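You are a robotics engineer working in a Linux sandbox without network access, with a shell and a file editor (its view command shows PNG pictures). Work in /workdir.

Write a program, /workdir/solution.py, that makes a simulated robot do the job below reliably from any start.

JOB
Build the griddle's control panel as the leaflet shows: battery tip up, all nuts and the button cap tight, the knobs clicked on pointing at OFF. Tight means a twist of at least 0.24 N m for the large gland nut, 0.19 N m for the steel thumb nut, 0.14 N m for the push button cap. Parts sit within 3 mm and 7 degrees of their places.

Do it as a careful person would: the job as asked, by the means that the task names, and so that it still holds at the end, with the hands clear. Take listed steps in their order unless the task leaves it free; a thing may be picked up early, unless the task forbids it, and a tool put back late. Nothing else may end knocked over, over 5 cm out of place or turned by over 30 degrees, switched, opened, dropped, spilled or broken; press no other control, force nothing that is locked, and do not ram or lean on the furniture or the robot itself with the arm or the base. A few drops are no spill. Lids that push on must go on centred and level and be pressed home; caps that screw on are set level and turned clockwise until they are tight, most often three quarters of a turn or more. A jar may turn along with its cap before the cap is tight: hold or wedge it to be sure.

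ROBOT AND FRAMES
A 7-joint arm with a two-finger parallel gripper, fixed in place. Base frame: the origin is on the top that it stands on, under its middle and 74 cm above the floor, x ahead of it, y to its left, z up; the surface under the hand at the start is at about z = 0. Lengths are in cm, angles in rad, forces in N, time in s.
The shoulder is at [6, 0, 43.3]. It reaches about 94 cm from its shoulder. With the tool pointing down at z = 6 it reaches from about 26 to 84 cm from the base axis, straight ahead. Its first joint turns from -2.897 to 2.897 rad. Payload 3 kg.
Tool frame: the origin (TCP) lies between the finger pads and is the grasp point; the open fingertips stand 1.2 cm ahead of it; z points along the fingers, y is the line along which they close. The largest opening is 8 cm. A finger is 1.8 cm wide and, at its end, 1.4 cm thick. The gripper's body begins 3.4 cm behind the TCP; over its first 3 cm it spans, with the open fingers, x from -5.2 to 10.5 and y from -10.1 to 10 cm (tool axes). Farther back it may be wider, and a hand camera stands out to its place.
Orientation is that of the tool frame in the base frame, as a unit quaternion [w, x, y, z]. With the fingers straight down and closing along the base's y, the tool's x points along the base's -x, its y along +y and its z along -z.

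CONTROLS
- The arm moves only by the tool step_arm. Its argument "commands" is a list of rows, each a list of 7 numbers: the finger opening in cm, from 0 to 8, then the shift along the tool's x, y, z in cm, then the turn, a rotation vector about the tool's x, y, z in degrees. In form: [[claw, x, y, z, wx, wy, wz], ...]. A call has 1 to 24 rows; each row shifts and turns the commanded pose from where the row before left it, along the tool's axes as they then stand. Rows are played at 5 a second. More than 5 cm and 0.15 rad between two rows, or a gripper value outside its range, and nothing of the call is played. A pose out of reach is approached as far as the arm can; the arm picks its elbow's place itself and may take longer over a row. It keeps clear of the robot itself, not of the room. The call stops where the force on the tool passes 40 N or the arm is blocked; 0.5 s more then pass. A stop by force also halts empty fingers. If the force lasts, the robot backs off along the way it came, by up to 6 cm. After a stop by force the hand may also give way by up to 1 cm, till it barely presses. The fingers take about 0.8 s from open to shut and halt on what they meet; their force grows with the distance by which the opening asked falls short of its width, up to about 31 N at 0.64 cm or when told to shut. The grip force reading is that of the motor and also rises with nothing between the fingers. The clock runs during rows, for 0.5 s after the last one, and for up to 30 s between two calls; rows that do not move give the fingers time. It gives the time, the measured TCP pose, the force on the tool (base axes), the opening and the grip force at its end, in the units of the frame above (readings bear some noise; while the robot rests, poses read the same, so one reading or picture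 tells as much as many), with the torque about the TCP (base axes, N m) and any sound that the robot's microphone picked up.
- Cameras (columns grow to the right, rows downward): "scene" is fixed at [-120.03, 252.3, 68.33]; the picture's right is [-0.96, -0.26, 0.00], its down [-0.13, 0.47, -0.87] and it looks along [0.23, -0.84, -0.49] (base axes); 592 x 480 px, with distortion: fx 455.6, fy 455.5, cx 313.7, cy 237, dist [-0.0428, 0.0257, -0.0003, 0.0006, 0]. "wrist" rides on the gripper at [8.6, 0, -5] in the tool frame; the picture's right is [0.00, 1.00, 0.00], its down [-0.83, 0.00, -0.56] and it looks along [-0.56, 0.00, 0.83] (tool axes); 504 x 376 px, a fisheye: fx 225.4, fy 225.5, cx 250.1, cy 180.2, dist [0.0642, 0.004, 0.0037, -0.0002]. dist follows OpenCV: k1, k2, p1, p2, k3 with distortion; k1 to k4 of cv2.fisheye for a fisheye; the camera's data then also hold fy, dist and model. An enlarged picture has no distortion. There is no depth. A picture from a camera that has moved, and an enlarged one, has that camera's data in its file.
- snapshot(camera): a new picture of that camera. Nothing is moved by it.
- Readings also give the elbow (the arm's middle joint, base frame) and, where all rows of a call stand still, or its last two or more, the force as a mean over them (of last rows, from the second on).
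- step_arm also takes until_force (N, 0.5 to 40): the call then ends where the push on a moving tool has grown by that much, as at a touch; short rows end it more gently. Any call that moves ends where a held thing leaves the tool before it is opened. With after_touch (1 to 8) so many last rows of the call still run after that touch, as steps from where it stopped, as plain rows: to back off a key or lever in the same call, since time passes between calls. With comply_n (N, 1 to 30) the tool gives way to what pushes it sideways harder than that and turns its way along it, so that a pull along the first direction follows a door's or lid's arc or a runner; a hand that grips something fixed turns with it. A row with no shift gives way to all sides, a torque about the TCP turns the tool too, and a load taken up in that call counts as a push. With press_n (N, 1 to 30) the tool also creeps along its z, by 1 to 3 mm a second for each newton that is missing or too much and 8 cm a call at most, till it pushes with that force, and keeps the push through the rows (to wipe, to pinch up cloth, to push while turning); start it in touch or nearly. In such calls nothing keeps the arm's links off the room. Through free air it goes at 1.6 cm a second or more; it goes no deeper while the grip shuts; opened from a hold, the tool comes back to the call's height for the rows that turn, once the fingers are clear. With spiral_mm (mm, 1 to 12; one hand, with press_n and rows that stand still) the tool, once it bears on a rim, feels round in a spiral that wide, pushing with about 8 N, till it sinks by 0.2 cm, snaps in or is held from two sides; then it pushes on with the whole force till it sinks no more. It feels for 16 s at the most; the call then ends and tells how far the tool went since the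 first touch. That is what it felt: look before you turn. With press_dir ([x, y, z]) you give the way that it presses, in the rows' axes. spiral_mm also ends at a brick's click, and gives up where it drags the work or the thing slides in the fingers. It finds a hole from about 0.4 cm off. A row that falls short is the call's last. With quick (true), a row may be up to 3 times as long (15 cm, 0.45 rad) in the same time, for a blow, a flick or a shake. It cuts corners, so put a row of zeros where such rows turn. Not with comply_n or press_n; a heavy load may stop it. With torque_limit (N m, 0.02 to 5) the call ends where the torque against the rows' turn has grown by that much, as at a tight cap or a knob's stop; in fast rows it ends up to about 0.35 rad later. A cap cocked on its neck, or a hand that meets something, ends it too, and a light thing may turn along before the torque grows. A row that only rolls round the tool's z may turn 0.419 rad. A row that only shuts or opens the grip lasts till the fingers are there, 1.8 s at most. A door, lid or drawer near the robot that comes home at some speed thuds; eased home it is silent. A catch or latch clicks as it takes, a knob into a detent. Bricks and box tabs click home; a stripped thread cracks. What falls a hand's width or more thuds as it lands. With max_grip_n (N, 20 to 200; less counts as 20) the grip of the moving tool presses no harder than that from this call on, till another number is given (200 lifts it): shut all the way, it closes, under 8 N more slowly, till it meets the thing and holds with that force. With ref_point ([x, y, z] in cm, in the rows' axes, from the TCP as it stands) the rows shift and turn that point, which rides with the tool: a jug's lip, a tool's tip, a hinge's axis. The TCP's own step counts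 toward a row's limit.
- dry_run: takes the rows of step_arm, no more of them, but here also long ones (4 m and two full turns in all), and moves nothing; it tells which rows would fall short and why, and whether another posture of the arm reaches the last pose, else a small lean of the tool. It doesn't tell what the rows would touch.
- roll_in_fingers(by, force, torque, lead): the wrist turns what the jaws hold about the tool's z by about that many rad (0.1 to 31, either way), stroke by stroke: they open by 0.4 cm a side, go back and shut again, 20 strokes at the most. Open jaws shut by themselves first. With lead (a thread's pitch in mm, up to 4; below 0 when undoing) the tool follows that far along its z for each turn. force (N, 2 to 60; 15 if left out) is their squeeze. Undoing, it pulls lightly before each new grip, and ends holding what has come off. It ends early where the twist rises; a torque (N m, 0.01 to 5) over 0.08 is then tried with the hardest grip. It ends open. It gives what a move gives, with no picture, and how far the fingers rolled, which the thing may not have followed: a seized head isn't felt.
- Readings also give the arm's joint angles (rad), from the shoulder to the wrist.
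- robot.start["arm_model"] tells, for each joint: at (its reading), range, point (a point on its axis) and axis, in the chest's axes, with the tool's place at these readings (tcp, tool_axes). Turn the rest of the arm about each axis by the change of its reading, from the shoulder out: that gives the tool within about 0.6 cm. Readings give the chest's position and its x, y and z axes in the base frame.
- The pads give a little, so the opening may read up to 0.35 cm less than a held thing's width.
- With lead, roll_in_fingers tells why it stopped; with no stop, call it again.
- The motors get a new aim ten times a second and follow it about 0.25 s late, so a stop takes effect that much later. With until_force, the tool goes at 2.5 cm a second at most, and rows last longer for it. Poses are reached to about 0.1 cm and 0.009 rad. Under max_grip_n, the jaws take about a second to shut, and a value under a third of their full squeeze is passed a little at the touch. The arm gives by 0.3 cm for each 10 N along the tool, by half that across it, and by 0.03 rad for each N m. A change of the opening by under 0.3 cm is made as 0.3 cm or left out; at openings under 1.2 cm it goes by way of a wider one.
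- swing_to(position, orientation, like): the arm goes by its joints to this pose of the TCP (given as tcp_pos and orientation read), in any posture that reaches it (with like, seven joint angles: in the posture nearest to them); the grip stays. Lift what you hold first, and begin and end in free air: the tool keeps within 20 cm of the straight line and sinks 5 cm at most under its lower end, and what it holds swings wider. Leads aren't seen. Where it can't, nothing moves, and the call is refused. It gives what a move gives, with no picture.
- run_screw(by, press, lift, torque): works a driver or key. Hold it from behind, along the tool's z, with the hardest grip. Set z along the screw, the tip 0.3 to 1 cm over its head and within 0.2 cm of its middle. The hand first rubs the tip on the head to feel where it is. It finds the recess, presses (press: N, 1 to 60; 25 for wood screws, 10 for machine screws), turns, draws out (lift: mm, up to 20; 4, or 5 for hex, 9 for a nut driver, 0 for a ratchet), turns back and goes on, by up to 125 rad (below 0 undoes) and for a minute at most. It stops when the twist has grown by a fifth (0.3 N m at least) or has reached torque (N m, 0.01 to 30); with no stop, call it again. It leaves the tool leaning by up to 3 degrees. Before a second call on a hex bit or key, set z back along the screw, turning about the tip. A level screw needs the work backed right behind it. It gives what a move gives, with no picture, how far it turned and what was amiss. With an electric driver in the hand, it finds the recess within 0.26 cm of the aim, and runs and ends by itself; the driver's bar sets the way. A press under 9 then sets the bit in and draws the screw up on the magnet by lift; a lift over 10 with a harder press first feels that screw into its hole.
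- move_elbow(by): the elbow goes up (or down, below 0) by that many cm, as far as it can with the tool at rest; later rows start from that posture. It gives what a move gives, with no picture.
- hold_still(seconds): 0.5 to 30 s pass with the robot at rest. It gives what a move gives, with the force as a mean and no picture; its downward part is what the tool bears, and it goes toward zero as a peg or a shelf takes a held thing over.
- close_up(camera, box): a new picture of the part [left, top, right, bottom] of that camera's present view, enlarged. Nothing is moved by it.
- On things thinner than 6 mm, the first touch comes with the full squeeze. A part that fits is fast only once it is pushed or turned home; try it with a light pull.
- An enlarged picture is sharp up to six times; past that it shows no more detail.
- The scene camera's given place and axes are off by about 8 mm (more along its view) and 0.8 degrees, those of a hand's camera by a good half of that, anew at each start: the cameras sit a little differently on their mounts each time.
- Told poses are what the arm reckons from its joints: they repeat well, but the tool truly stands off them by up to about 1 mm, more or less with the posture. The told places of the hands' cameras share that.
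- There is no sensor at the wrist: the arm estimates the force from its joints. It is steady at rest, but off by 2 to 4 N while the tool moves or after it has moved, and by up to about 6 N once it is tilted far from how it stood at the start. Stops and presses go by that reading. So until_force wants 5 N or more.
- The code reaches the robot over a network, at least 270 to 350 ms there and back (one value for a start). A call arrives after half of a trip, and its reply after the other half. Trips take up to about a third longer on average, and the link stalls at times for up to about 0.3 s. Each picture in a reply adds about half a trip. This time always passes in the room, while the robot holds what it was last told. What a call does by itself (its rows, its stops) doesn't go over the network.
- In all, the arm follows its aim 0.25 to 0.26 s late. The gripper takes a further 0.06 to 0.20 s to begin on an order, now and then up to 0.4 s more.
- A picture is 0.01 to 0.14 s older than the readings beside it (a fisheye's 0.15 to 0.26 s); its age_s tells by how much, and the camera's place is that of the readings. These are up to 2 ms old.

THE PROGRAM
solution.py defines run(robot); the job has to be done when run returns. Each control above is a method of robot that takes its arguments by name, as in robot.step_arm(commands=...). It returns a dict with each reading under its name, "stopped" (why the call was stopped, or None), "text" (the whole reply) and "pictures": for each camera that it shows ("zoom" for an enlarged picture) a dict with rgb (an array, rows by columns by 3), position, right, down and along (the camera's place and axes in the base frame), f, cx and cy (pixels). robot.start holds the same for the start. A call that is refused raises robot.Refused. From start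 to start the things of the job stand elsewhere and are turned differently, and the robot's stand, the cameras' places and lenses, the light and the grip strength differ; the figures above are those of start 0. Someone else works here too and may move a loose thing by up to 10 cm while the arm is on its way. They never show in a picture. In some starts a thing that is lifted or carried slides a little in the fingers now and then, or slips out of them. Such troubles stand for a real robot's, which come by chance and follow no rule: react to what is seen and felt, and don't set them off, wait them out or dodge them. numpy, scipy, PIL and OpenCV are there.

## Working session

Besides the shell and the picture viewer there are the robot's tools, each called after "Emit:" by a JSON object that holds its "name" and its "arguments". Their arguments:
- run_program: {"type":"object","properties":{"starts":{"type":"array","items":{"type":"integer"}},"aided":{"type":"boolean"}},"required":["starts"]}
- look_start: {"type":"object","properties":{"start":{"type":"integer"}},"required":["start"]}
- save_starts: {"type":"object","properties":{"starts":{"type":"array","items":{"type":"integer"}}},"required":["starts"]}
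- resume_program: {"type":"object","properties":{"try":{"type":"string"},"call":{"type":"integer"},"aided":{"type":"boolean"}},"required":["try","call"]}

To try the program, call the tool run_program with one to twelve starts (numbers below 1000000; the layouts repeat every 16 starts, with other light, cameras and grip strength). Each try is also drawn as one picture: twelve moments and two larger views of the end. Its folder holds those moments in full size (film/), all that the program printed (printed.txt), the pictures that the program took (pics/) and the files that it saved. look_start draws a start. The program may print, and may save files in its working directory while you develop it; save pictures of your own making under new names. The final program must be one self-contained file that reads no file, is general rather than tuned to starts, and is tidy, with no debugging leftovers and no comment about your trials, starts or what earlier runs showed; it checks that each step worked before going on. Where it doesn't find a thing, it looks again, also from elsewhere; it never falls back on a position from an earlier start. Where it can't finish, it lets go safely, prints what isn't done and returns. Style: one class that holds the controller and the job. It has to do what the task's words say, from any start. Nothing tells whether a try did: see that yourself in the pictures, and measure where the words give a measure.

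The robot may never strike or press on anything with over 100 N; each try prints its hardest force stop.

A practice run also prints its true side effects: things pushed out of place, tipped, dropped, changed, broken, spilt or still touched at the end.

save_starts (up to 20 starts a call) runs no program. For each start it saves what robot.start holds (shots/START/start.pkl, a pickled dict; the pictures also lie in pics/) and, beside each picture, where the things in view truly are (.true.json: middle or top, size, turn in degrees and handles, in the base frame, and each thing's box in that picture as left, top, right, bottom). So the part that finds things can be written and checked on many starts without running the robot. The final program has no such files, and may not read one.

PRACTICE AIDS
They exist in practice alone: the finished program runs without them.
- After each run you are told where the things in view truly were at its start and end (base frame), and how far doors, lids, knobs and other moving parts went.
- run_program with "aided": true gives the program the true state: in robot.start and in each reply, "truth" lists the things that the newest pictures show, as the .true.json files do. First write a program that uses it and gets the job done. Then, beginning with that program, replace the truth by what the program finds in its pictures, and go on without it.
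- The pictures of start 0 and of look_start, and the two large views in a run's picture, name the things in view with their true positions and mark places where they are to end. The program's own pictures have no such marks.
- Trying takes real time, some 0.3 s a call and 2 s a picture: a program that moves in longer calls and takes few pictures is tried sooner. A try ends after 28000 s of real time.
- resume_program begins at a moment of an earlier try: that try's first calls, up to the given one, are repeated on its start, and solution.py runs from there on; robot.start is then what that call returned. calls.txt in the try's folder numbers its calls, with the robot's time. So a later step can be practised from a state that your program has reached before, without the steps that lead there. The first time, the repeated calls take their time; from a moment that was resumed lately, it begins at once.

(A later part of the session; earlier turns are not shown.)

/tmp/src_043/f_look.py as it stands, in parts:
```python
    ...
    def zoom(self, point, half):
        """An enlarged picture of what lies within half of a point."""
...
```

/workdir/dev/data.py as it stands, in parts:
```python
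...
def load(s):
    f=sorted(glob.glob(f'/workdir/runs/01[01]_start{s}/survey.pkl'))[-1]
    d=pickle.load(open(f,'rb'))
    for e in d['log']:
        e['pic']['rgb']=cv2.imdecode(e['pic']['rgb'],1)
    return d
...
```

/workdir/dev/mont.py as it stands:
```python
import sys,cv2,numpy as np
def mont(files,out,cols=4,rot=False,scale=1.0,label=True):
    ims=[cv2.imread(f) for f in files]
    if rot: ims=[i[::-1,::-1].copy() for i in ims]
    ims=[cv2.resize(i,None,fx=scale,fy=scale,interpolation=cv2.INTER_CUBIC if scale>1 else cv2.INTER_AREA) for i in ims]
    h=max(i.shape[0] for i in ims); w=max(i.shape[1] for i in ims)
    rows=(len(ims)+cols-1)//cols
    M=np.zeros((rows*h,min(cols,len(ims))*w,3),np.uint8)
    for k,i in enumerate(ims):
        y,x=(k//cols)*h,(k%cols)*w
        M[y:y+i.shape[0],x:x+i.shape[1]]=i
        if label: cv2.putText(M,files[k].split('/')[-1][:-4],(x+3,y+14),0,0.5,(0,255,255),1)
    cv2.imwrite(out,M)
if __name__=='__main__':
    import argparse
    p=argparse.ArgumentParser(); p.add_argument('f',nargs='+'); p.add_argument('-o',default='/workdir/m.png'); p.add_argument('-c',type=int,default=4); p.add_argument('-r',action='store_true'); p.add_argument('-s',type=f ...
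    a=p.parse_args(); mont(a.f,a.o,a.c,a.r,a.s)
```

Emit:
{"name": "run_program", "arguments": {"starts": [200,201,202,203,204,205,206,207,208,209,210,211]}}

```text
start 200: the program ran to its end; ended at 1438 s after 715 calls; force stops 0; side effects: none; picture: runs/044_start200/film.png
truly, at the start (base frame, cm): gas manifold middle [25.4, 14.5, 4.0], turned -94.0 degrees; black fascia panel middle [38.4, 13.6, 0.7], turned -96.0 degrees; brass valve spindle middle [38.8, 52.0, 4.1], turned -93.0 degrees; white seal bush middle [41.6, 36.8, 1.2], turned 146.0 degrees; chrome bezel middle [26.1, -13.2, 1.2], turned 26.0 degrees; brass valve spindle middle [38.1, 40.0, 4.1], turned -93.0 degrees; white seal bush middle [22.1, 47.3, 1.2], turned 175.0 degrees; chrome bezel middle [29.0, -19.5, 1.2], turned -90.0 degrees; red igniter battery middle [38.4, 46.0, 2.9], turned -93.0 degrees; large gland nut middle [25.6, 54.9, 1.3], turned 86.0 degrees; steel thumb nut middle [20.7, -8.5, 1.2], turned -90.0 degrees; burner knob middle [37.1, -8.1, 1.8], turned -150.0 degrees; large gland nut middle [24.7, 42.6, 1.3], turned 129.0 degrees; burner knob middle [39.1, -23.4, 1.8], turned -117.0 degrees; valve part tray middle [30.0, 46.5, 0.8], turned -93.0 degrees; control panel leaflet middle [55.5, 15.0, 13.3], turned -90.0 degrees
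truly, at the end (base frame, cm): gas manifold middle [25.5, 14.4, 4.0], turned -94.0 degrees; black fascia panel middle [25.3, 14.5, 6.0], turned -93.0 degrees; chrome bezel middle [25.3, 14.4, 6.8], turned 81.0 degrees; chrome bezel middle [24.8, 7.2, 6.8], turned 26.0 degrees; steel thumb nut middle [24.4, 0.9, 7.4], turned 88.0 degrees; burner knob middle [25.3, 14.4, 9.3], turned -94.0 degrees; steel thumb nut middle [26.1, 27.9, 7.4], turned -94.0 degrees; burner knob middle [24.8, 7.2, 9.3], turned -97.0 degrees; push button cap middle [25.8, 22.2, 8.1], turned -161.0 degrees; control panel leaflet middle [55.5, 15.0, 13.3], turned -90.0 degrees; valve part tray middle [29.9, 46.5, 0.8], turned -93.0 degrees; knob tray middle [29.5, -15.0, 0.7], turned -90.0 degrees
The control panel is built.

start 201: the program ran to its end; ended at 1770 s after 792 calls; force stops 2, the hardest at 40 N; side effects: none; picture: runs/044_start201/film.png
truly, at the start (base frame, cm): gas manifold middle [38.5, 6.0, 4.0], turned -135.0 degrees; black fascia panel middle [49.5, -5.2, 0.7], turned -136.0 degrees; brass valve spindle middle [73.5, 19.8, 4.1], turned -135.0 degrees; white seal bush middle [69.1, 29.0, 1.2], turned -40.0 degrees; chrome bezel middle [20.3, -16.8, 1.2], turned -94.0 degrees; brass valve spindle middle [65.0, 11.3, 4.1], turned -135.0 degrees; white seal bush middle [60.5, 24.8, 1.2], turned -163.0 degrees; chrome bezel middle [18.5, -25.0, 1.2], turned -45.0 degrees; red igniter battery middle [69.3, 15.6, 2.9], turned -135.0 degrees; large gland nut middle [56.8, 31.1, 1.3], turned 19.0 degrees; steel thumb nut middle [29.8, -17.0, 1.2], turned -56.0 degrees; burner knob middle [27.5, -24.9, 1.8], turned -117.0 degrees; large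 gland nut middle [55.2, 17.5, 1.3], turned -154.0 degrees; steel thumb nut middle [14.9, -14.4, 1.2], turned -135.0 degrees; burner knob middle [23.5, -29.8, 1.8], turned -135.0 degrees
truly, at the end (base frame, cm): gas manifold middle [38.4, 6.0, 4.0], turned -135.0 degrees; black fascia panel middle [38.3, 6.3, 6.0], turned -135.0 degrees; chrome bezel middle [38.2, 6.1, 6.8], turned -78.0 degrees; chrome bezel middle [33.2, 1.0, 6.8], turned 0.0 degrees; steel thumb nut middle [47.8, 15.7, 7.4], turned -107.0 degrees; burner knob middle [38.3, 6.1, 9.3], turned -134.0 degrees; steel thumb nut middle [28.8, -3.4, 7.4], turned 73.0 degrees; burner knob middle [33.2, 1.0, 9.3], turned -134.0 degrees; push button cap middle [43.8, 11.7, 8.1], turned 169.0 degrees; control panel leaflet middle [60.3, -18.4, 13.3], turned -137.0 degrees; valve part tray middle [63.3, 21.6, 0.8], turned -135.0 degrees; camp grill firebox middle [36.3, 7.3, -11.4], turned -135.0 degrees
The control panel is built.

start 202: the program ran to its end; ended at 1624 s after 794 calls; force stops 0; side effects: none; picture: runs/044_start202/film.png
truly, at the start (base frame, cm): gas manifold middle [24.7, -10.1, 4.0], turned -90.0 degrees; black fascia panel middle [38.9, -10.4, 0.7], turned -84.0 degrees; brass valve spindle middle [38.3, 28.4, 4.1], turned -88.0 degrees; white seal bush middle [30.7, 29.0, 1.2], turned -178.0 degrees; chrome bezel middle [28.9, -34.4, 1.2], turned -92.0 degrees; brass valve spindle middle [38.7, 16.4, 4.1], turned -88.0 degrees; white seal bush middle [33.5, 8.1, 0.8], turned -94.0 degrees; chrome bezel middle [30.6, -47.3, 1.2], turned -133.0 degrees; red igniter battery middle [41.7, 22.5, 2.9], turned -116.0 degrees; steel thumb nut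 middle [21.9, -31.9, 1.2], turned -93.0 degrees; burner knob middle [36.2, -36.7, 1.8], turned 37.0 degrees; large gland nut middle [24.2, 17.7, 1.3], turned 54.0 degrees; steel thumb nut middle [20.4, -38.3, 1.2], turned -92.0 degrees; burner knob middle [37.3, -43.6, 1.8], turned -92.0 degrees; push button cap middle [20.2, -45.0, 1.6], turned -92.0 degrees; control panel leaflet middle [55.5, -10.0, 13.3], turned -90.0 degrees
truly, at the end (base frame, cm): gas manifold middle [24.7, -10.1, 4.0], turned -91.0 degrees; black fascia panel middle [24.5, -10.2, 6.0], turned -91.0 degrees; chrome bezel middle [24.4, -10.1, 6.8], turned 118.0 degrees; chrome bezel middle [24.4, -17.3, 6.8], turned 2.0 degrees; steel thumb nut middle [24.7, 3.4, 7.4], turned 126.0 degrees; burner knob middle [24.5, -10.1, 9.3], turned -94.0 degrees; steel thumb nut middle [24.3, -23.6, 7.4], turned 82.0 degrees; burner knob middle [24.4, -17.3, 9.3], turned -90.0 degrees; push button cap middle [24.6, -2.3, 8.1], turned 88.0 degrees; control panel leaflet middle [55.5, -10.0, 13.3], turned -90.0 degrees; knob tray middle [29.2, -38.9, 0.7], turned -92.0 degrees; valve part tray middle [30.0, 22.1, 0.8], turned -88.0 degrees
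The control panel is built.

start 203: the program ran to its end; ended at 1200 s after 587 calls; force stops 0; side effects: none; picture: runs/044_start203/film.png
truly, at the start (base frame, cm): gas manifold middle [25.2, 19.0, 4.0], turned -90.0 degrees; black fascia panel middle [36.9, 19.5, 0.7], turned -88.0 degrees; brass valve spindle middle [38.0, 56.0, 4.1], turned -90.0 degrees; white seal bush middle [38.8, 40.6, 1.2], turned 57.0 degrees; chrome bezel middle [27.5, -5.3, 1.2], turned -102.0 degrees; brass valve spindle middle [38.0, 44.0, 4.1], turned -90.0 degrees; white seal bush middle [26.7, 45.6, 1.2], turned -22.0 degrees; chrome bezel middle [26.7, -14.1, 1.2], turned -70.0 degrees; red igniter battery middle [41.7, 49.5, 2.9], turned -11.0 degrees; large gland nut middle [25.2, 55.0, 1.3], turned 39.0 degrees; burner knob middle [37.7, -5.5, 1.8], turned -90.0 degrees; large gland nut middle [20.0, 42.1, 1.3], turned -110.0 degrees; burner knob middle [34.5, -11.9, 1.8], turned 69.0 degrees; control panel leaflet middle [56.1, 19.6, 13.3], turned -92.0 degrees; knob tray middle [29.5, -10.0, 0.7], turned -90.0 degrees
truly, at the end (base frame, cm): gas manifold middle [25.4, 18.8, 4.0], turned -89.0 degrees; black fascia panel middle [25.2, 18.8, 6.0], turned -89.0 degrees; chrome bezel middle [25.2, 18.8, 6.9], turned -12.0 degrees; chrome bezel middle [25.2, 11.6, 6.9], turned 65.0 degrees; steel thumb nut middle [25.0, 32.3, 7.4], turned -72.0 degrees; burner knob middle [25.1, 18.8, 9.3], turned -91.0 degrees; steel thumb nut middle [25.3, 5.3, 7.4], turned -55.0 degrees; burner knob middle [25.2, 11.6, 9.3], turned -89.0 degrees; push button cap middle [25.0, 26.6, 8.1], turned -179.0 degrees; control panel leaflet middle [56.1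, 19.6, 13.3], turned -92.0 degrees; valve part tray middle [29.5, 50.0, 0.8], turned -90.0 degrees; knob tray middle [29.5, -10.0, 0.7], turned -90.0 degrees
The control panel is built.

start 204: the program ran to its end; ended at 1235 s after 582 calls; force stops 0; side effects: none; picture: runs/044_start204/film.png
truly, at the start (base frame, cm): gas manifold middle [31.2, -2.3, 4.0], turned -134.0 degrees; black fascia panel middle [43.4, -14.2, 0.7], turned -135.0 degrees; brass valve spindle middle [66.7, 12.9, 4.1], turned -135.0 degrees; white seal bush middle [67.4, 16.6, 1.2], turned 154.0 degrees; chrome bezel middle [15.8, -22.8, 1.2], turned -133.0 degrees; brass valve spindle middle [58.2, 4.3, 4.1], turned -135.0 degrees; white seal bush middle [54.9, 8.2, 1.2], turned 177.0 degrees; red igniter battery middle [60.1, 16.6, 2.9], turned -100.0 degrees; large gland nut middle [57.8, 22.3, 1.3], turned -16.0 degrees; burner knob middle [23.7, -25.0, 1.8], turned 160.0 degrees; large gland nut middle [47.5, 17.0, 1.3], turned -135.0 degrees; burner knob middle [16.1, -35.3, 1.8], turned -133.0 degrees; control panel leaflet middle [53.8, -25.5, 13.3], turned -137.0 degrees; knob tray middle [13.1, -26.4, 0.7], turned -133.0 degrees; valve part tray middle [56.4, 14.6, 0.8], turned -135.0 degrees
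truly, at the end (base frame, cm): gas manifold middle [31.2, -2.4, 4.0], turned -133.0 degrees; black fascia panel middle [31.0, -2.3, 6.0], turned -133.0 degrees; chrome bezel middle [31.0, -2.3, 6.8], turned -72.0 degrees; chrome bezel middle [26.1, -7.5, 6.8], turned -18.0 degrees; steel thumb nut middle [40.2, 7.6, 7.4], turned 11.0 degrees; burner knob middle [31.0, -2.2, 9.3], turned -133.0 degrees; steel thumb nut middle [21.8, -12.1, 7.4], turned -122.0 degrees; burner knob middle [26.1, -7.5, 9.3], turned -134.0 degrees; push button cap middle [36.3, 3.5, 8.1], turned -11.0 degrees; control panel leaflet middle [53.8, -25.5, 13.3], turned -137.0 degrees; valve part tray middle [56.4, 14.5, 0.8], turned -135.0 degrees; knob tray middle [13.1, -26.4, 0.7], turned -133.0 degrees
The control panel is built.

start 205: the program ran to its end; ended at 1278 s after 655 calls; force stops 0; side effects: none; picture: runs/044_start205/film.png
truly, at the start (base frame, cm): gas manifold middle [23.5, 11.6, 4.0], turned -90.0 degrees; black fascia panel middle [39.8, 10.9, 0.7], turned -88.0 degrees; brass valve spindle middle [38.0, 46.0, 4.1], turned -90.0 degrees; chrome bezel middle [29.5, -14.2, 1.2], turned -92.0 degrees; brass valve spindle middle [38.0, 34.0, 4.1], turned -90.0 degrees; white seal bush middle [26.2, 31.4, 1.2], turned -81.0 degrees; chrome bezel middle [29.2, -23.2, 1.2], turned -92.0 degrees; red igniter battery middle [38.0, 40.0, 2.9], turned -90.0 degrees; large gland nut middle [21.1, 46.7, 1.3], turned 80.0 degrees; steel thumb nut middle [21.3, -11.9, 1.2], turned -92.0 degrees; burner knob middle [37.2, -12.8, 1.8], turned -74.0 degrees; large gland nut middle [23.0, 38.2, 1.3], turned 114.0 degrees; steel thumb nut middle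 [21.1, -18.1, 1.2], turned -92.0 degrees; burner knob middle [35.9, -26.8, 1.8], turned 34.0 degrees; push button cap middle [23.1, -24.9, 1.6], turned 115.0 degrees; valve part tray middle [29.5, 40.0, 0.8], turned -90.0 degrees
truly, at the end (base frame, cm): gas manifold middle [23.4, 10.9, 4.0], turned -90.0 degrees; black fascia panel middle [23.2, 11.0, 6.0], turned -90.0 degrees; chrome bezel middle [23.1, 10.9, 6.9], turned -18.0 degrees; chrome bezel middle [23.2, 3.8, 6.9], turned 122.0 degrees; steel thumb nut middle [23.2, 24.4, 7.4], turned -73.0 degrees; burner knob middle [23.2, 10.9, 9.3], turned -92.0 degrees; steel thumb nut middle [23.1, -2.6, 7.4], turned -30.0 degrees; burner knob middle [23.2, 3.7, 9.3], turned -91.0 degrees; push button cap middle [23.2, 18.7, 8.1], turned -145.0 degrees; control panel leaflet middle [55.7, 0.6, 13.3], turned -91.0 degrees; valve part tray middle [29.5, 40.0, 0.8], turned -90.0 degrees; knob tray middle [29.9, -18.7, 0.7], turned -92.0 degrees
The control panel is built.

start 206: the program ran to its end; ended at 1374 s after 675 calls; force stops 0; side effects: none; picture: runs/044_start206/film.png
truly, at the start (base frame, cm): gas manifold middle [28.5, -6.7, 4.0], turned -128.0 degrees; black fascia panel middle [38.1, -18.4, 0.7], turned -130.0 degrees; brass valve spindle middle [62.9, 9.2, 4.1], turned -135.0 degrees; white seal bush middle [57.7, 19.9, 1.2], turned 66.0 degrees; chrome bezel middle [16.6, -27.2, 1.2], turned -28.0 degrees; brass valve spindle middle [54.4, 0.7, 4.1], turned -135.0 degrees; white seal bush middle [48.5, -1.9, 0.8], turned 97.0 degrees; red igniter battery middle [58.7, 4.9, 2.9], turned -135.0 degrees; large gland nut middle [52.6, 18.1, 1.3], turned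 150.0 degrees; burner knob middle [19.4, -34.3, 1.8], turned -138.0 degrees; large gland nut middle [40.9, 12.8, 1.3], turned 14.0 degrees; valve part tray middle [52.7, 11.0, 0.8], turned -135.0 degrees; control panel leaflet middle [51.5, -28.7, 13.3], turned -135.0 degrees
truly, at the end (base frame, cm): gas manifold middle [28.4, -6.8, 4.0], turned -129.0 degrees; black fascia panel middle [28.2, -6.6, 6.0], turned -129.0 degrees; chrome bezel middle [28.1, -6.6, 6.8], turned 39.0 degrees; chrome bezel middle [23.7, -12.3, 6.8], turned -161.0 degrees; steel thumb nut middle [36.6, 3.9, 7.4], turned 178.0 degrees; burner knob middle [28.2, -6.7, 9.3], turned -127.0 degrees; steel thumb nut middle [19.7, -17.2, 7.4], turned 17.0 degrees; burner knob middle [23.7, -12.3, 9.3], turned -129.0 degrees; push button cap middle [33.0, -0.6, 8.1], turned -60.0 degrees; control panel leaflet middle [51.5, -28.7, 13.3], turned -135.0 degrees; valve part tray middle [52.5, 10.9, 0.8], turned -135.0 degrees; camp grill firebox middle [25.7, -3.3, -11.4], turned -135.0 degrees; knob tray middle [10.5, -31.2, 0.7], turned -138.0 degrees
The control panel is built.

start 207: the program ran to its end; ended at 1239 s after 600 calls; force stops 0; side effects: none; picture: runs/044_start207/film.png
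truly, at the start (base frame, cm): gas manifold middle [32.3, -3.2, 4.0], turned -139.0 degrees; black fascia panel middle [41.1, -12.8, 0.7], turned -135.0 degrees; brass valve spindle middle [66.7, 12.3, 4.1], turned -134.0 degrees; white seal bush middle [64.9, 6.2, 1.2], turned 42.0 degrees; brass valve spindle middle [58.3, 3.7, 4.1], turned -134.0 degrees; white seal bush middle [55.2, 15.1, 1.2], turned 149.0 degrees; red igniter battery middle [60.8, 6.0, 2.9], turned 81.0 degrees; large gland nut middle [48.2, 22.0, 1.3], turned -69.0 degrees; large gland nut middle [44.5, 14.5, 1.3], turned 164.0 degrees; valve part tray middle [56.4, 13.9, 0.8], turned -134.0 degrees; small cooking plate middle [52.4, 21.9, -13.6], turned -135.0 degrees; long wind guard middle [61.7, 12.6, -11.7], turned -135.0 degrees; camp grill plate tray middle [51.6, 22.6, -14.4], turned -135.0 degrees
truly, at the end (base frame, cm): gas manifold middle [32.3, -3.2, 4.0], turned -139.0 degrees; black fascia panel middle [32.2, -3.1, 6.0], turned -139.0 degrees; chrome bezel middle [32.2, -3.0, 6.9], turned -112.0 degrees; chrome bezel middle [26.7, -7.8, 6.9], turned 40.0 degrees; steel thumb nut middle [22.0, -11.9, 7.4], turned -61.0 degrees; burner knob middle [32.2, -3.0, 9.3], turned -140.0 degrees; steel thumb nut middle [42.3, 5.8, 7.4], turned -85.0 degrees; burner knob middle [26.7, -7.8, 9.3], turned -139.0 degrees; push button cap middle [38.0, 2.1, 8.1], turned -66.0 degrees; control panel leaflet middle [49.6, -29.6, 13.3], turned -133.0 degrees; valve part tray middle [56.3, 13.9, 0.8], turned -134.0 degrees; camp grill firebox middle [29.2, 0.2, -11.4], turned -135.0 degrees; knob tray middle [13.8, -27.9, 0.7], turned -135.0 degrees
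The control panel is built.

start 208: the program ran to its end; ended at 1382 s after 692 calls; force stops 0; side effects: none; picture: runs/044_start208/film.png
truly, at the start (base frame, cm): gas manifold middle [24.1, 14.9, 4.0], turned -96.0 degrees; black fascia panel middle [37.7, 14.5, 0.7], turned -85.0 degrees; brass valve spindle middle [38.0, 51.0, 4.1], turned -90.0 degrees; white seal bush middle [21.6, 53.7, 1.2], turned -47.0 degrees; chrome bezel middle [27.5, -8.8, 1.2], turned -137.0 degrees; brass valve spindle middle [38.0, 39.0, 4.1], turned -90.0 degrees; white seal bush middle [24.5, 42.9, 1.2], turned -113.0 degrees; chrome bezel middle [32.3, -21.0, 1.2], turned -78.0 degrees; red igniter battery middle [38.0, 45.0, 2.9], turned -90.0 degrees; large gland nut middle [28.0, 51.2, 1.3], turned -85.0 degrees; steel thumb nut middle [21.3, -8.2, 1.2], turned -90.0 degrees; burner knob middle [34.3, -6.1, 1.8], turned -110.0 degrees; large gland nut middle [19.3, 41.4, 1.3], turned -24.0 degrees; steel thumb nut middle [21.2, -14.4, 1.2], turned -90.0 degrees; burner knob middle [40.6, -23.0, 1.8], turned 11.0 degrees; push button cap middle [21.2, -21.1, 1.6], turned -90.0 degrees
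truly, at the end (base frame, cm): gas manifold middle [24.2, 14.7, 4.0], turned -96.0 degrees; black fascia panel middle [23.9, 14.7, 6.0], turned -96.0 degrees; chrome bezel middle [23.9, 14.8, 6.9], turned -23.0 degrees; chrome bezel middle [23.2, 7.6, 6.9], turned 141.0 degrees; steel thumb nut middle [22.5, 1.3, 7.4], turned 134.0 degrees; burner knob middle [23.9, 14.7, 9.3], turned -97.0 degrees; steel thumb nut middle [25.4, 28.2, 7.4], turned -50.0 degrees; burner knob middle [23.2, 7.6, 9.3], turned -96.0 degrees; push button cap middle [24.8, 22.5, 8.1], turned -51.0 degrees; control panel leaflet middle [55.4, 14.3, 13.3], turned -89.0 degrees; valve part tray middle [29.5, 44.9, 0.8], turned -90.0 degrees; camp grill firebox middle [20.5, 15.8, -11.4], turned -90.0 degrees; knob tray middle [30.0, -14.7, 0.7], turned -90.0 degrees
The control panel is built.

start 209: the program ran to its end; ended at 1791 s after 1070 calls; force stops 0; side effects: none; picture: runs/044_start209/film.png
truly, at the start (base frame, cm): gas manifold middle [24.1, 25.6, 4.0], turned -80.0 degrees; black fascia panel middle [37.3, 25.0, 0.7], turned -92.0 degrees; brass valve spindle middle [38.0, 61.0, 4.1], turned -90.0 degrees; white seal bush middle [17.7, 55.3, 1.2], turned 140.0 degrees; chrome bezel middle [30.9, -1.4, 1.2], turned -23.0 degrees; brass valve spindle middle [38.0, 49.0, 4.1], turned -90.0 degrees; white seal bush middle [29.1, 46.9, 1.2], turned 44.0 degrees; chrome bezel middle [29.0, -9.5, 1.2], turned -90.0 degrees; red igniter battery middle [38.0, 55.0, 2.9], turned -90.0 degrees; large gland nut middle [22.4, 62.9, 1.3], turned -33.0 degrees; burner knob middle [37.7, -0.5, 1.8], turned -90.0 degrees; large gland nut middle [21.9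, 47.3, 1.3], turned -30.0 degrees; burner knob middle [39.2, -13.5, 1.8], turned 3.0 degrees
truly, at the end (base frame, cm): gas manifold middle [24.2, 25.6, 4.0], turned -80.0 degrees; black fascia panel middle [24.1, 25.5, 6.0], turned -80.0 degrees; chrome bezel middle [24.0, 25.5, 6.8], turned -13.0 degrees; chrome bezel middle [25.2, 18.4, 6.8], turned 85.0 degrees; steel thumb nut middle [21.7, 38.8, 7.4], turned 96.0 degrees; burner knob middle [24.0, 25.5, 9.3], turned -80.0 degrees; steel thumb nut middle [26.3, 12.2, 7.4], turned -18.0 degrees; burner knob middle [25.2, 18.4, 9.3], turned -81.0 degrees; push button cap middle [22.6, 33.2, 8.1], turned 74.0 degrees; control panel leaflet middle [56.4, 27.0, 13.3], turned -89.0 degrees; valve part tray middle [29.5, 55.0, 0.8], turned -90.0 degrees; knob tray middle [29.5, -5.0, 0.7], turned -90.0 degrees
The control panel is built.

start 210: the program ran to its end; ended at 1314 s after 633 calls; force stops 0; side effects: none; picture: runs/044_start210/film.png
truly, at the start (base frame, cm): gas manifold middle [37.7, 4.9, 4.0], turned -154.0 degrees; black fascia panel middle [50.6, -5.5, 0.7], turned -132.0 degrees; brass valve spindle middle [73.5, 19.8, 4.1], turned -135.0 degrees; white seal bush middle [67.0, 31.7, 1.2], turned -82.0 degrees; chrome bezel middle [22.5, -17.3, 1.2], turned 32.0 degrees; brass valve spindle middle [65.0, 11.3, 4.1], turned -135.0 degrees; white seal bush middle [52.5, 24.0, 1.2], turned -19.0 degrees; red igniter battery middle [70.0, 8.2, 2.5], turned 44.0 degrees; large gland nut middle [59.5, 33.3, 1.3], turned -16.0 degrees; steel thumb nut middle [19.6, -10.0, 1.2], turned -134.0 degrees; burner knob middle [28.5, -23.2, 1.8], turned 44.0 degrees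; large gland nut middle [54.7, 19.8, 1.3], turned -55.0 degrees; burner knob middle [25.6, -31.7, 1.8], turned -55.0 degrees; control panel leaflet middle [57.9, -21.6, 13.3], turned -135.0 degrees; valve part tray middle [63.3, 21.6, 0.8], turned -135.0 degrees
truly, at the end (base frame, cm): gas manifold middle [37.7, 4.8, 4.0], turned -155.0 degrees; black fascia panel middle [37.6, 5.0, 6.0], turned -155.0 degrees; chrome bezel middle [37.6, 5.1, 6.9], turned 133.0 degrees; chrome bezel middle [31.1, 2.0, 6.9], turned 89.0 degrees; steel thumb nut middle [49.8, 10.8, 7.4], turned 24.0 degrees; burner knob middle [37.6, 5.1, 9.3], turned -153.0 degrees; steel thumb nut middle [25.4, -0.7, 7.4], turned 179.0 degrees; burner knob middle [31.1, 2.0, 9.3], turned -155.0 degrees; push button cap middle [44.7, 8.4, 8.1], turned 16.0 degrees; control panel leaflet middle [57.9, -21.6, 13.3], turned -135.0 degrees; valve part tray middle [63.2, 21.6, 0.8], turned -135.0 degrees; knob tray middle [21.4, -20.8, 0.7], turned -134.0 degrees
The control panel is built.

start 211: the program ran to its end; ended at 1388 s after 681 calls; force stops 0; side effects: none; picture: runs/044_start211/film.png
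truly, at the start (base frame, cm): gas manifold middle [30.9, -2.3, 4.0], turned -139.0 degrees; black fascia panel middle [42.5, -13.8, 0.7], turned -140.0 degrees; brass valve spindle middle [66.5, 12.7, 4.1], turned -135.0 degrees; white seal bush middle [58.1, 21.1, 1.2], turned -19.0 degrees; chrome bezel middle [17.5, -25.7, 1.2], turned 140.0 degrees; brass valve spindle middle [58.0, 4.2, 4.1], turned -135.0 degrees; white seal bush middle [57.2, 12.2, 1.2], turned -10.0 degrees; red igniter battery middle [64.3, 6.6, 2.9], turned -72.0 degrees; large gland nut middle [52.8, 24.5, 1.3], turned -180.0 degrees; burner knob middle [22.8, -30.5, 1.8], turned -135.0 degrees; large gland nut middle [47.4, 17.0, 1.3], turned -135.0 degrees; valve part tray middle [56.2, 14.5, 0.8], turned -135.0 degrees; control panel leaflet middle [52.6, -26.4, 13.3], turned -133.0 degrees
truly, at the end (base frame, cm): gas manifold middle [30.9, -2.4, 4.0], turned -138.0 degrees; black fascia panel middle [30.7, -2.2, 6.0], turned -138.0 degrees; chrome bezel middle [30.7, -2.2, 6.8], turned -164.0 degrees; chrome bezel middle [25.4, -7.0, 6.8], turned -49.0 degrees; steel thumb nut middle [20.7, -11.3, 7.4], turned 94.0 degrees; burner knob middle [30.7, -2.3, 9.3], turned -140.0 degrees; steel thumb nut middle [40.8, 6.8, 7.4], turned -47.0 degrees; burner knob middle [25.4, -7.1, 9.3], turned -139.0 degrees; push button cap middle [36.5, 3.0, 8.1], turned -34.0 degrees; control panel leaflet middle [52.6, -26.4, 13.3], turned -133.0 degrees; valve part tray middle [56.2, 14.5, 0.8], turned -135.0 degrees; camp grill firebox middle [29.2, 0.2, -11.4], turned -135.0 degrees; knob tray middle [13.8, -27.9, 0.7], turned -135.0 degrees
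The control panel is built.
```

```bash
cd /workdir; cmp solution.py runs/044_start200/solution.py && echo same; ls runs/044_start200 runs/044_start200/pics | head -30; ls runs/044_start200/pics | wc -l; for s in $(seq 200 211); do echo $s $(awk '{print $4}' runs/044_start$s/calls.txt | sort | uniq -c | tr -s ' \n' ' '); done; grep -n "def start_thread" -A95 solution.py | cut -d- -f2- | head -130; grep -n "def note" -A22 solution.py | cut -d- -f2-
```

```text
same
runs/044_start200:
calls.txt
film
film.png
pics
printed.txt
solution.py

runs/044_start200/pics:
000_scene.json
000_scene.png
000_wrist.json
000_wrist.png
003_wrist.json
003_wrist.png
006_wrist.json
006_wrist.png
008_wrist.json
008_wrist.png
011_wrist.json
011_wrist.png
015_zoom.json
015_zoom.png
018_zoom.json
018_zoom.png
021_zoom.json
021_zoom.png
024_zoom.json
024_zoom.png
026_zoom.json
268
200 122 close_up 45 dry_run 1 hold_still 10 snapshot 397 step_arm 129 swing_to
201 165 close_up 52 dry_run 3 hold_still 10 snapshot 307 step_arm 228 swing_to
202 154 close_up 48 dry_run 2 hold_still 10 snapshot 384 step_arm 181 swing_to
203 104 close_up 37 dry_run 9 snapshot 309 step_arm 116 swing_to
204 107 close_up 38 dry_run 10 snapshot 301 step_arm 116 swing_to
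205 104 close_up 37 dry_run 10 snapshot 361 step_arm 118 swing_to
206 124 close_up 50 dry_run 1 hold_still 10 snapshot 312 step_arm 150 swing_to
207 109 close_up 43 dry_run 10 snapshot 303 step_arm 123 swing_to
208 109 close_up 40 dry_run 10 snapshot 393 step_arm 129 swing_to
209 115 close_up 42 dry_run 9 snapshot 742 step_arm 133 swing_to
210 112 close_up 40 dry_run 10 snapshot 313 step_arm 151 swing_to
211 112 close_up 41 dry_run 11 snapshot 380 step_arm 126 swing_to
1831:    def start_thread(self, step):
        """Turns the held part onto its thread as far as the hand can."""
        foot, axes = self.foot(), self.rot @ self.held.rot
        solids, poses = self.obstacles(but_at=step.x), []
        for angle in np.arange(0.14, min(3.2, self.limits[6, 1] - self.joints[6] - 0.15), 0.14):
            pose = self.tool_for(foot - (0.08 + PITCH * angle / (2 * np.pi)) * UP, rot_z(-angle) @ axes)
            if self.hand_room(*pose, self.opening_for(step.part), solids) < 0.25:
                break
            poses.append(pose)
        self.play(self.rows(poses, turn=0.145), torque_limit=0.3)

    def go_to_turn(self, step, longest=4.5):
        """Brings the open hand over a fitted part where it can roll farthest; gives that angle."""
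        pos, pitch = self.on_panel(step.x, step.seat + step.part.grips[0]), np.pi / 36
        rots, solids = tool_down(-pitch * np.arange(72)), self.obstacles(but_at=step.x)
        free = np.min([self.hand_room(pos + z * UP, rots, self.opening_for(step.part), solids)
                       for z in (0.0, 2.0, 4.0)], axis=0) > 0.25
        options = []
        for first in np.flatnonzero(free & (~np.roll(free, 1) | (np.arange(72) % 6 == 0))):
            most = np.argmin(np.r_[np.roll(free, -first)[:int(longest / pitch) + 1], False]) - 1
            for count in {most, 3 * most // 4, most // 2} - {0, 1, 2}:
                turns = np.linspace(0, count * pitch, count // 6 + 2)[1:]
                poses = self.approach(pos, rots[first]) + [(pos, rots[first] @ rot_z(t)) for t in turns]
                options.append((2.0 * longest / turns[-1], poses, turns[-1] + 0.2))
        poses = self.go_to_best(options)
        if poses is None:
            raise Failure(f"the hand has no room to turn the {step.part.name}")
        return heading((poses[0][1].T @ poses[-1][1])[:, 0]) % (2 * np.pi)

    def resists(self, step, angle):
        """Turns the gripped part on in small steps; tells whether it is tight.

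        A tight part stays behind, so that its corners push the fingers apart.
        """
        widths, twists = [self.width], [0.0]
        for _ in range(int(min(angle, 1.2) / 0.09)):
            self.play(self.roll_rows(0.09))
            widths.append(self.width)
            twists.append(self.torque[2])
            if self.width - min(widths) > 0.06 and np.ptp(twists) > step.torque + 0.06:
                return True
            if len(widths) > 4 and np.ptp(widths) < 0.015:
                break
        return False

    def tighten(self, step):
        """Screws a part down stroke by stroke; tells whether it got tight."""
        part, stroke = step.part, self.go_to_turn(step)
        seen = self.look_at_fitted(step)
        if seen is None:
            return False
        rot, turned, stiff, tight = tool_down(heading(-self.rot[:, 0])), 0.0, False, False
        expected = 65.0 * max(seen.pos[2] - step.seat, 0.0)
        self.claw = self.opening_for(part)
        if not self.lower(seen.pos + part.grips[0] * UP, rot, 0.5):
            self.rise()
            return False
        while not tight and turned < 1.2 * expected + 16.0:
            height = max(seen.pos[2] - PITCH * turned / (2 * np.pi), step.seat + 0.05) + part.grips[0]
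            rows = self.rows([(seen.pos * FLAT + height * UP, rot)]) + [[0.0] * 7]
            self.claw = 0.0
            if stiff:
                self.play(rows)
                stiff, tight = False, self.grips(2 * part.radius) and self.resists(step, stroke)
            else:
                free = self.play(rows + self.roll_rows(stroke, PITCH), torque_limit=0.27)
                stiff = not free or turned + stroke > expected
            if not self.grips(2 * part.radius):
                turned = np.inf
            got = (heading((rot.T @ self.rot)[:, 0]) + 0.5) % (2 * np.pi) - 0.5
            turned += max(got, 0.3)
            self.claw = self.opening_for(part)
            self.play([[self.claw, 0, 0, 0, 0, 0, 0]] + ([] if tight else self.roll_rows(-got, pace=0.41)))
        self.rise()
        return tight

    def click(self, step, seen, force):
        """Presses a knob home with the shut fingers; tells whether it clicked."""
        self.go_to_turn(step, 0.6)
        self.set_claw(0.0)
        touch = seen.pos + (step.part.height + FINGER_TIP) * UP
        self.settle(touch + 0.4 * UP, tool_down(heading(-self.rot[:, 0])))
        self.lower(touch - 1.25 * UP, step=0.07, force=force)
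        self.move(touch + 3.0 * UP, step=2.0)
        self.set_claw(self.opening_for(step.part))
        return self.snapped

    def is_brass(self, view, middle, radius):
        """Whether the picture is yellow round most of a level ring."""
        ring = middle + radius * rot_z(np.arange(24) * np.pi / 12)[:, 0]
        return np.percentile(self.sample(view.log, self.project(view, ring)) @ (1, 0, -1), 30) > 0.75

    def look_at_fitted(self, step):
        """How the camera shows a part that is on its place, however high; None if it does not."""
        part, place = step.part, self.on_panel(step.x, step.seat)
        if part is FASCIA_PART:
434:    def note(self, reply):
        """Takes over the readings of a reply, and notices when the held part is gone."""
        w, x, y, z = reply["orientation"]
        self.readings = (np.array(reply["joint angles"], float), np.array(reply["tcp_pos"], float),
                         Rotation.from_quat([x, y, z, w]).as_matrix())
        self.joints, self.pos, self.rot = self.corrected(*self.readings)
        self.width = float(reply["width"])
        self.torque = np.array(reply["wrist_torque"], float)
        self.reply = reply
        self.snapped |= "snap" in str(reply.get("heard"))
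        if self.held is not None and "left the tool" in str(reply["stopped"]):
            self.width = float(self.robot.hold_still(seconds=1.0)["width"])
        if self.held is not None and self.width < SHUT:
            self.lose_track(self.held.part, self.pos)
            raise Slip
        return reply

    def rows(self, poses, step=4.0, turn=0.13):
        """The rows that lead in straight lines through the poses."""
        rows, (pos, rot) = [], (self.pos, self.rot)
        for goal, goal_rot in poses:
            spin = Rotation.from_matrix(rot.T @ goal_rot).as_rotvec()
            count = int(max(1, np.ceil(np.linalg.norm(goal - pos) / step),
```

```bash
cd /workdir; cat runs/044_start203/pics/015_zoom.json; echo; grep -n "def check_panel" -A22 solution.py | cut -d- -f2-; cat /tmp/mont.py; python - <<'EOF'
import json,glob,numpy as np
for f in sorted(glob.glob('/workdir/runs/044_start203/pics/*.json')):
    d=json.load(open(f)); print(f.split('/')[-1][:-5], np.round(d['position'],0).astype(int).tolist(), int(d['f']), end=' | ')
EOF
```

```text
{"position": [25.17, 19.32, 33.99], "right": [-0.7065, 0.7077, 0.0003], "down": [0.6942, 0.693, 0.1946], "along": [0.1375, 0.1377, -0.9809], "f": 329.0, "cx": 252.1, "cy": 325.1, "age_s": 0.176}
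927:    def check_panel(self):
        """Looks at the manifold from above and follows it if it has been moved."""
        middle = self.on_panel(0.0, 4.0)
        if not self.go_look(middle, 30.0):
            return False
        view = self.zoom(middle, 19.0)
        seen = self.locate(view, self.assembly(), *self.panel[:2], (2.5, 2.5, 0), (2, 2, 0, 0, 0, 0.1))
        if seen.score < 0.4:
            yaws = heading(self.panel.rot[:, 0]) + np.radians(np.arange(-60, 61, 3))
            seen = self.hunt([view, self.snapshot()], self.assembly(), self.panel.pos, 15, yaws)
        if seen.score > 0.33:
            self.panel = seen
        return seen.score > 0.33

    def sight_valve(self, valve):
        """The ray from the camera to the mouth of a valve, in the camera's axes; None if unseen."""
        view, best = self.zoom(valve + 4.0 * UP, 4.5), Sighting(valve, LEVEL, 0.0)
        for depth in (0.0, 0.5, -0.5, 1.0, -1.0, 1.5, -1.5):
            if best.score < 0.62:
                seen = self.locate(view, VALVE, valve + depth * unit(valve - view.pos), LEVEL,
                                   (2.0, 2.0, 0), (0.5, 0.5, 0.5, 0, 0, 0))
                best = max(best, seen, key=lambda sighting: sighting.score)
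        return (best.pos + VALVE_TOP * UP - view.pos) @ view.axes if best.score > 0.45 else None
import cv2, numpy as np, sys
ims=[]
for f in sys.argv[1:]:
    r,n=f.split(':'); im=cv2.imread('/workdir/runs/%s/pics/%s.png'%(r.replace('-','_start'),n)); im=np.clip((im/255)**0.7*255,0,255).astype(np.uint8)
    im=cv2.resize(im,(400,int(400*im.shape[0]/im.shape[1])),interpolation=cv2.INTER_AREA); im=np.pad(im,((0,max(0,400-im.shape[0])),(0,0),(0,0)))[:400]
    cv2.putText(im,f,(4,14),0,0.5,(0,255,255),1); ims.append(im)
while len(ims)%4: ims.append(ims[0]*0)
cv2.imwrite('/workdir/m.png',np.vstack([np.hstack(ims[i:i+4]) for i in range(0,len(ims),4)]))
000_scene [-78, 260, 69] 404 | 000_wrist [44, 18, 29] 225 | 003_wrist [25, 27, 54] 225 | 006_wrist [39, 5, 53] 225 | 008_wrist [33, -20, 54] 225 | 011_wrist [10, -33, 54] 225 | 015_zoom [25, 19, 34] 329 | 018_zoom [24, 18, 20] 885 | 020_zoom [18, 13, 18] 920 | 023_zoom [25, 20, 25] 1162 | 026_zoom [34, 16, 18] 927 | 029_zoom [37, 15, 14] 950 | 032_zoom [33, 23, 23] 1176 | 035_zoom [33, 29, 14] 948 | 038_zoom [24, 27, 29] 1435 | 042_zoom [22, 34, 19] 1166 | 046_zoom [24, 20, 20] 957 | 048_zoom [17, 21, 18] 946 | 051_zoom [25, 19, 25] 1166 | 053_wrist [26, 27, 54] 225 | 056_wrist [39, 5, 54] 225 | 058_wrist [33, -20, 54] 225 | 061_wrist [10, -33, 54] 225 | 065_zoom [25, 19, 33] 328 | 068_zoom [31, 49, 35] 412 | 071_zoom [34, 37, 16] 882 | 083_zoom [29, 12, 20] 646 | 084_zoom [29, 12, 20] 1533 | 091_zoom [29, 12, 17] 887 | 095_zoom [29, 50, 35] 411 | 099_zoom [34, 49, 16] 876 | 110_zoom [32, 8, 22] 651 | 111_zoom [32, 8, 22] 1596 | 118_zoom [32, 8, 17] 894 | 122_zoom [30, 50, 35] 412 | 125_zoom [39, 32, 16] 1284 | 138_zoom [31, 25, 20] 1064 | 139_zoom [31, 25, 20] 1263 | 146_zoom [31, 25, 17] 1123 | 148_zoom [29, 50, 35] 411 | 151_zoom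 [31, 38, 16] 1284 | 163_zoom [32, 8, 20] 1064 | 165_zoom [32, 8, 20] 1277 | 170_zoom [32, 8, 17] 1124 | 175_zoom [29, 50, 35] 409 | 178_zoom [16, 35, 16] 1284 | 190_zoom [31, 25, 19] 982 | 191_zoom [31, 25, 19] 1277 | 199_zoom [30, 12, 17] 1099 | 202_zoom [30, 26, 17] 1127 | 235_zoom [31, 25, 17] 1112 | 237_zoom [30, 49, 35] 410 | 240_zoom [27, 63, 16] 1270 | 252_zoom [31, 18, 19] 948 | 253_zoom [31, 18, 19] 1246 | 260_zoom [30, 5, 17] 1090 | 263_zoom [30, 19, 17] 1127 | 305_zoom [33, 14, 17] 1100 | 307_zoom [30, 50, 35] 411 | 310_zoom [46, 57, 16] 1189 | 318_zoom [29, 34, 20] 939 | 319_zoom [29, 34, 20] 1337 | 325_zoom [29, 34, 17] 979 | 327_zoom [25, 19, 33] 329 | 330_zoom [37, 20, 31] 336 | 331_wrist [37, 20, 31] 225 | 335_zoom [37, 14, 16] 358 | 342_zoom [37, 13, 20] 334 | 343_zoom [37, 13, 20] 1042 | 344_zoom [37, 13, 20] 615 | 351_zoom [25, 13, 17] 273 | 353_zoom [30, -10, 35] 409 | 357_zoom [31, -1, 15] 1280 | 366_zoom [29, 41, 17] 970 | 367_zoom [29, 41, 17] 1139 | 374_zoom [21, 24, 16] 960 | 378_zoom [32, 37, 17] 961 | 410_zoom [33, 31, 17] 974 | 412_zoom [30, -10, 35] 411 | 415_zoom [29, -10, 16] 1300 | 432_zoom [29, 13, 18] 968 | 433_zoom [29, 13, 18] 1185 | 440_zoom [32, 0, 17] 959 | 443_zoom [29, 13, 17] 961 | 500_zoom [32, 11, 17] 992 | 502_zoom [30, -10, 35] 412 | 506_zoom [23, -25, 16] 1260 | 514_zoom [31, 21, 19] 904 | 515_zoom [31, 21, 19] 1216 | 522_zoom [17, 24, 17] 897 | 526_zoom [29, 34, 17] 918 | 544_zoom [32, 31, 17] 907 | 546_zoom [30, -10, 35] 412 | 549_zoom [32, -13, 16] 1282 | 556_zoom [32, 23, 21] 891 | 557_zoom [32, 23, 21] 1341 | 563_zoom [32, 23, 17] 1003 | 566_zoom [30, -10, 35] 414 | 571_zoom [27, -23, 16] 1300 | 578_zoom [31, 18, 21] 899 | 579_zoom [31, 18, 21] 1339 | 584_zoom [31, 18, 17] 1004 | 587_zoom [30, -10, 35] 412 | 591_zoom [37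, 3, 16] 1256 | 599_zoom [24, 27, 20] 855 | 600_zoom [24, 27, 20] 1307 | 605_zoom [25, 27, 18] 877 | 613_zoom [25, 27, 20] 993 | 616_zoom [30, -10, 35] 411 | 620_zoom [38, -20, 16] 1255 | 627_zoom [19, 18, 20] 855 | 628_zoom [19, 18, 20] 1291 | 635_zoom [19, 18, 18] 872 | 643_zoom [21, 19, 20] 994 | 645_zoom [25, 19, 33] 332 | 
```

```bash
cd /workdir; python - <<'EOF'
import json,glob,numpy as np,cv2
A,B=[],[]
for s in range(200,212):
    P=[]
    for f in sorted(glob.glob('/workdir/runs/044_start%d/pics/*zoom.json'%s),key=lambda f:int(f.split('/')[-1].split('_')[0])):
        d=json.load(open(f)); P.append((f[:-5]+'.png',np.array(d['position']),d['f']))
    last=P[-1]
    C=[p for p in P[:-1] if np.linalg.norm(p[1]-last[1])<4 and abs(p[2]-last[2])<25]
    print(s,[p[0].split('/')[-1][:4] for p in C],last[0].split('/')[-1])
    for L,p in ((A,C[-1]),(B,last)):
        im=cv2.imread(p[0]); im=np.clip((im/255)**0.7*255,0,255).astype(np.uint8)
        h,w=im.shape[:2]; im=im[h//6:-h//6,w//6:-w//6]
        im=cv2.resize(im,(440,440),interpolation=cv2.INTER_CUBIC); cv2.putText(im,str(s),(4,18),0,0.7,(0,255,255),2); L.append(im)
for n,L in (('pre',A),('end',B)): cv2.imwrite('/tmp/%s.png'%n,np.vstack([np.hstack(L[i:i+4]) for i in range(0,12,4)]))
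EOF
```

```text
200 ['015_', '064_', '344_', '359_'] 776_zoom.png
201 ['015_', '093_', '378_', '393_'] 856_zoom.png
202 ['014_', '057_', '498_', '513_'] 855_zoom.png
203 ['015_', '065_', '327_'] 645_zoom.png
204 ['014_', '059_', '293_', '308_'] 639_zoom.png
205 ['015_', '078_', '343_', '372_', '387_'] 714_zoom.png
206 ['014_', '074_', '394_', '421_'] 732_zoom.png
207 ['014_', '062_', '300_', '315_'] 658_zoom.png
208 ['015_', '064_', '357_', '372_'] 753_zoom.png
209 ['015_', '101_', '347_'] 1136_zoom.png
210 ['020_', '087_', '323_', '338_'] 693_zoom.png
211 ['014_', '063_', '357_', '372_', '387_'] 740_zoom.png
```

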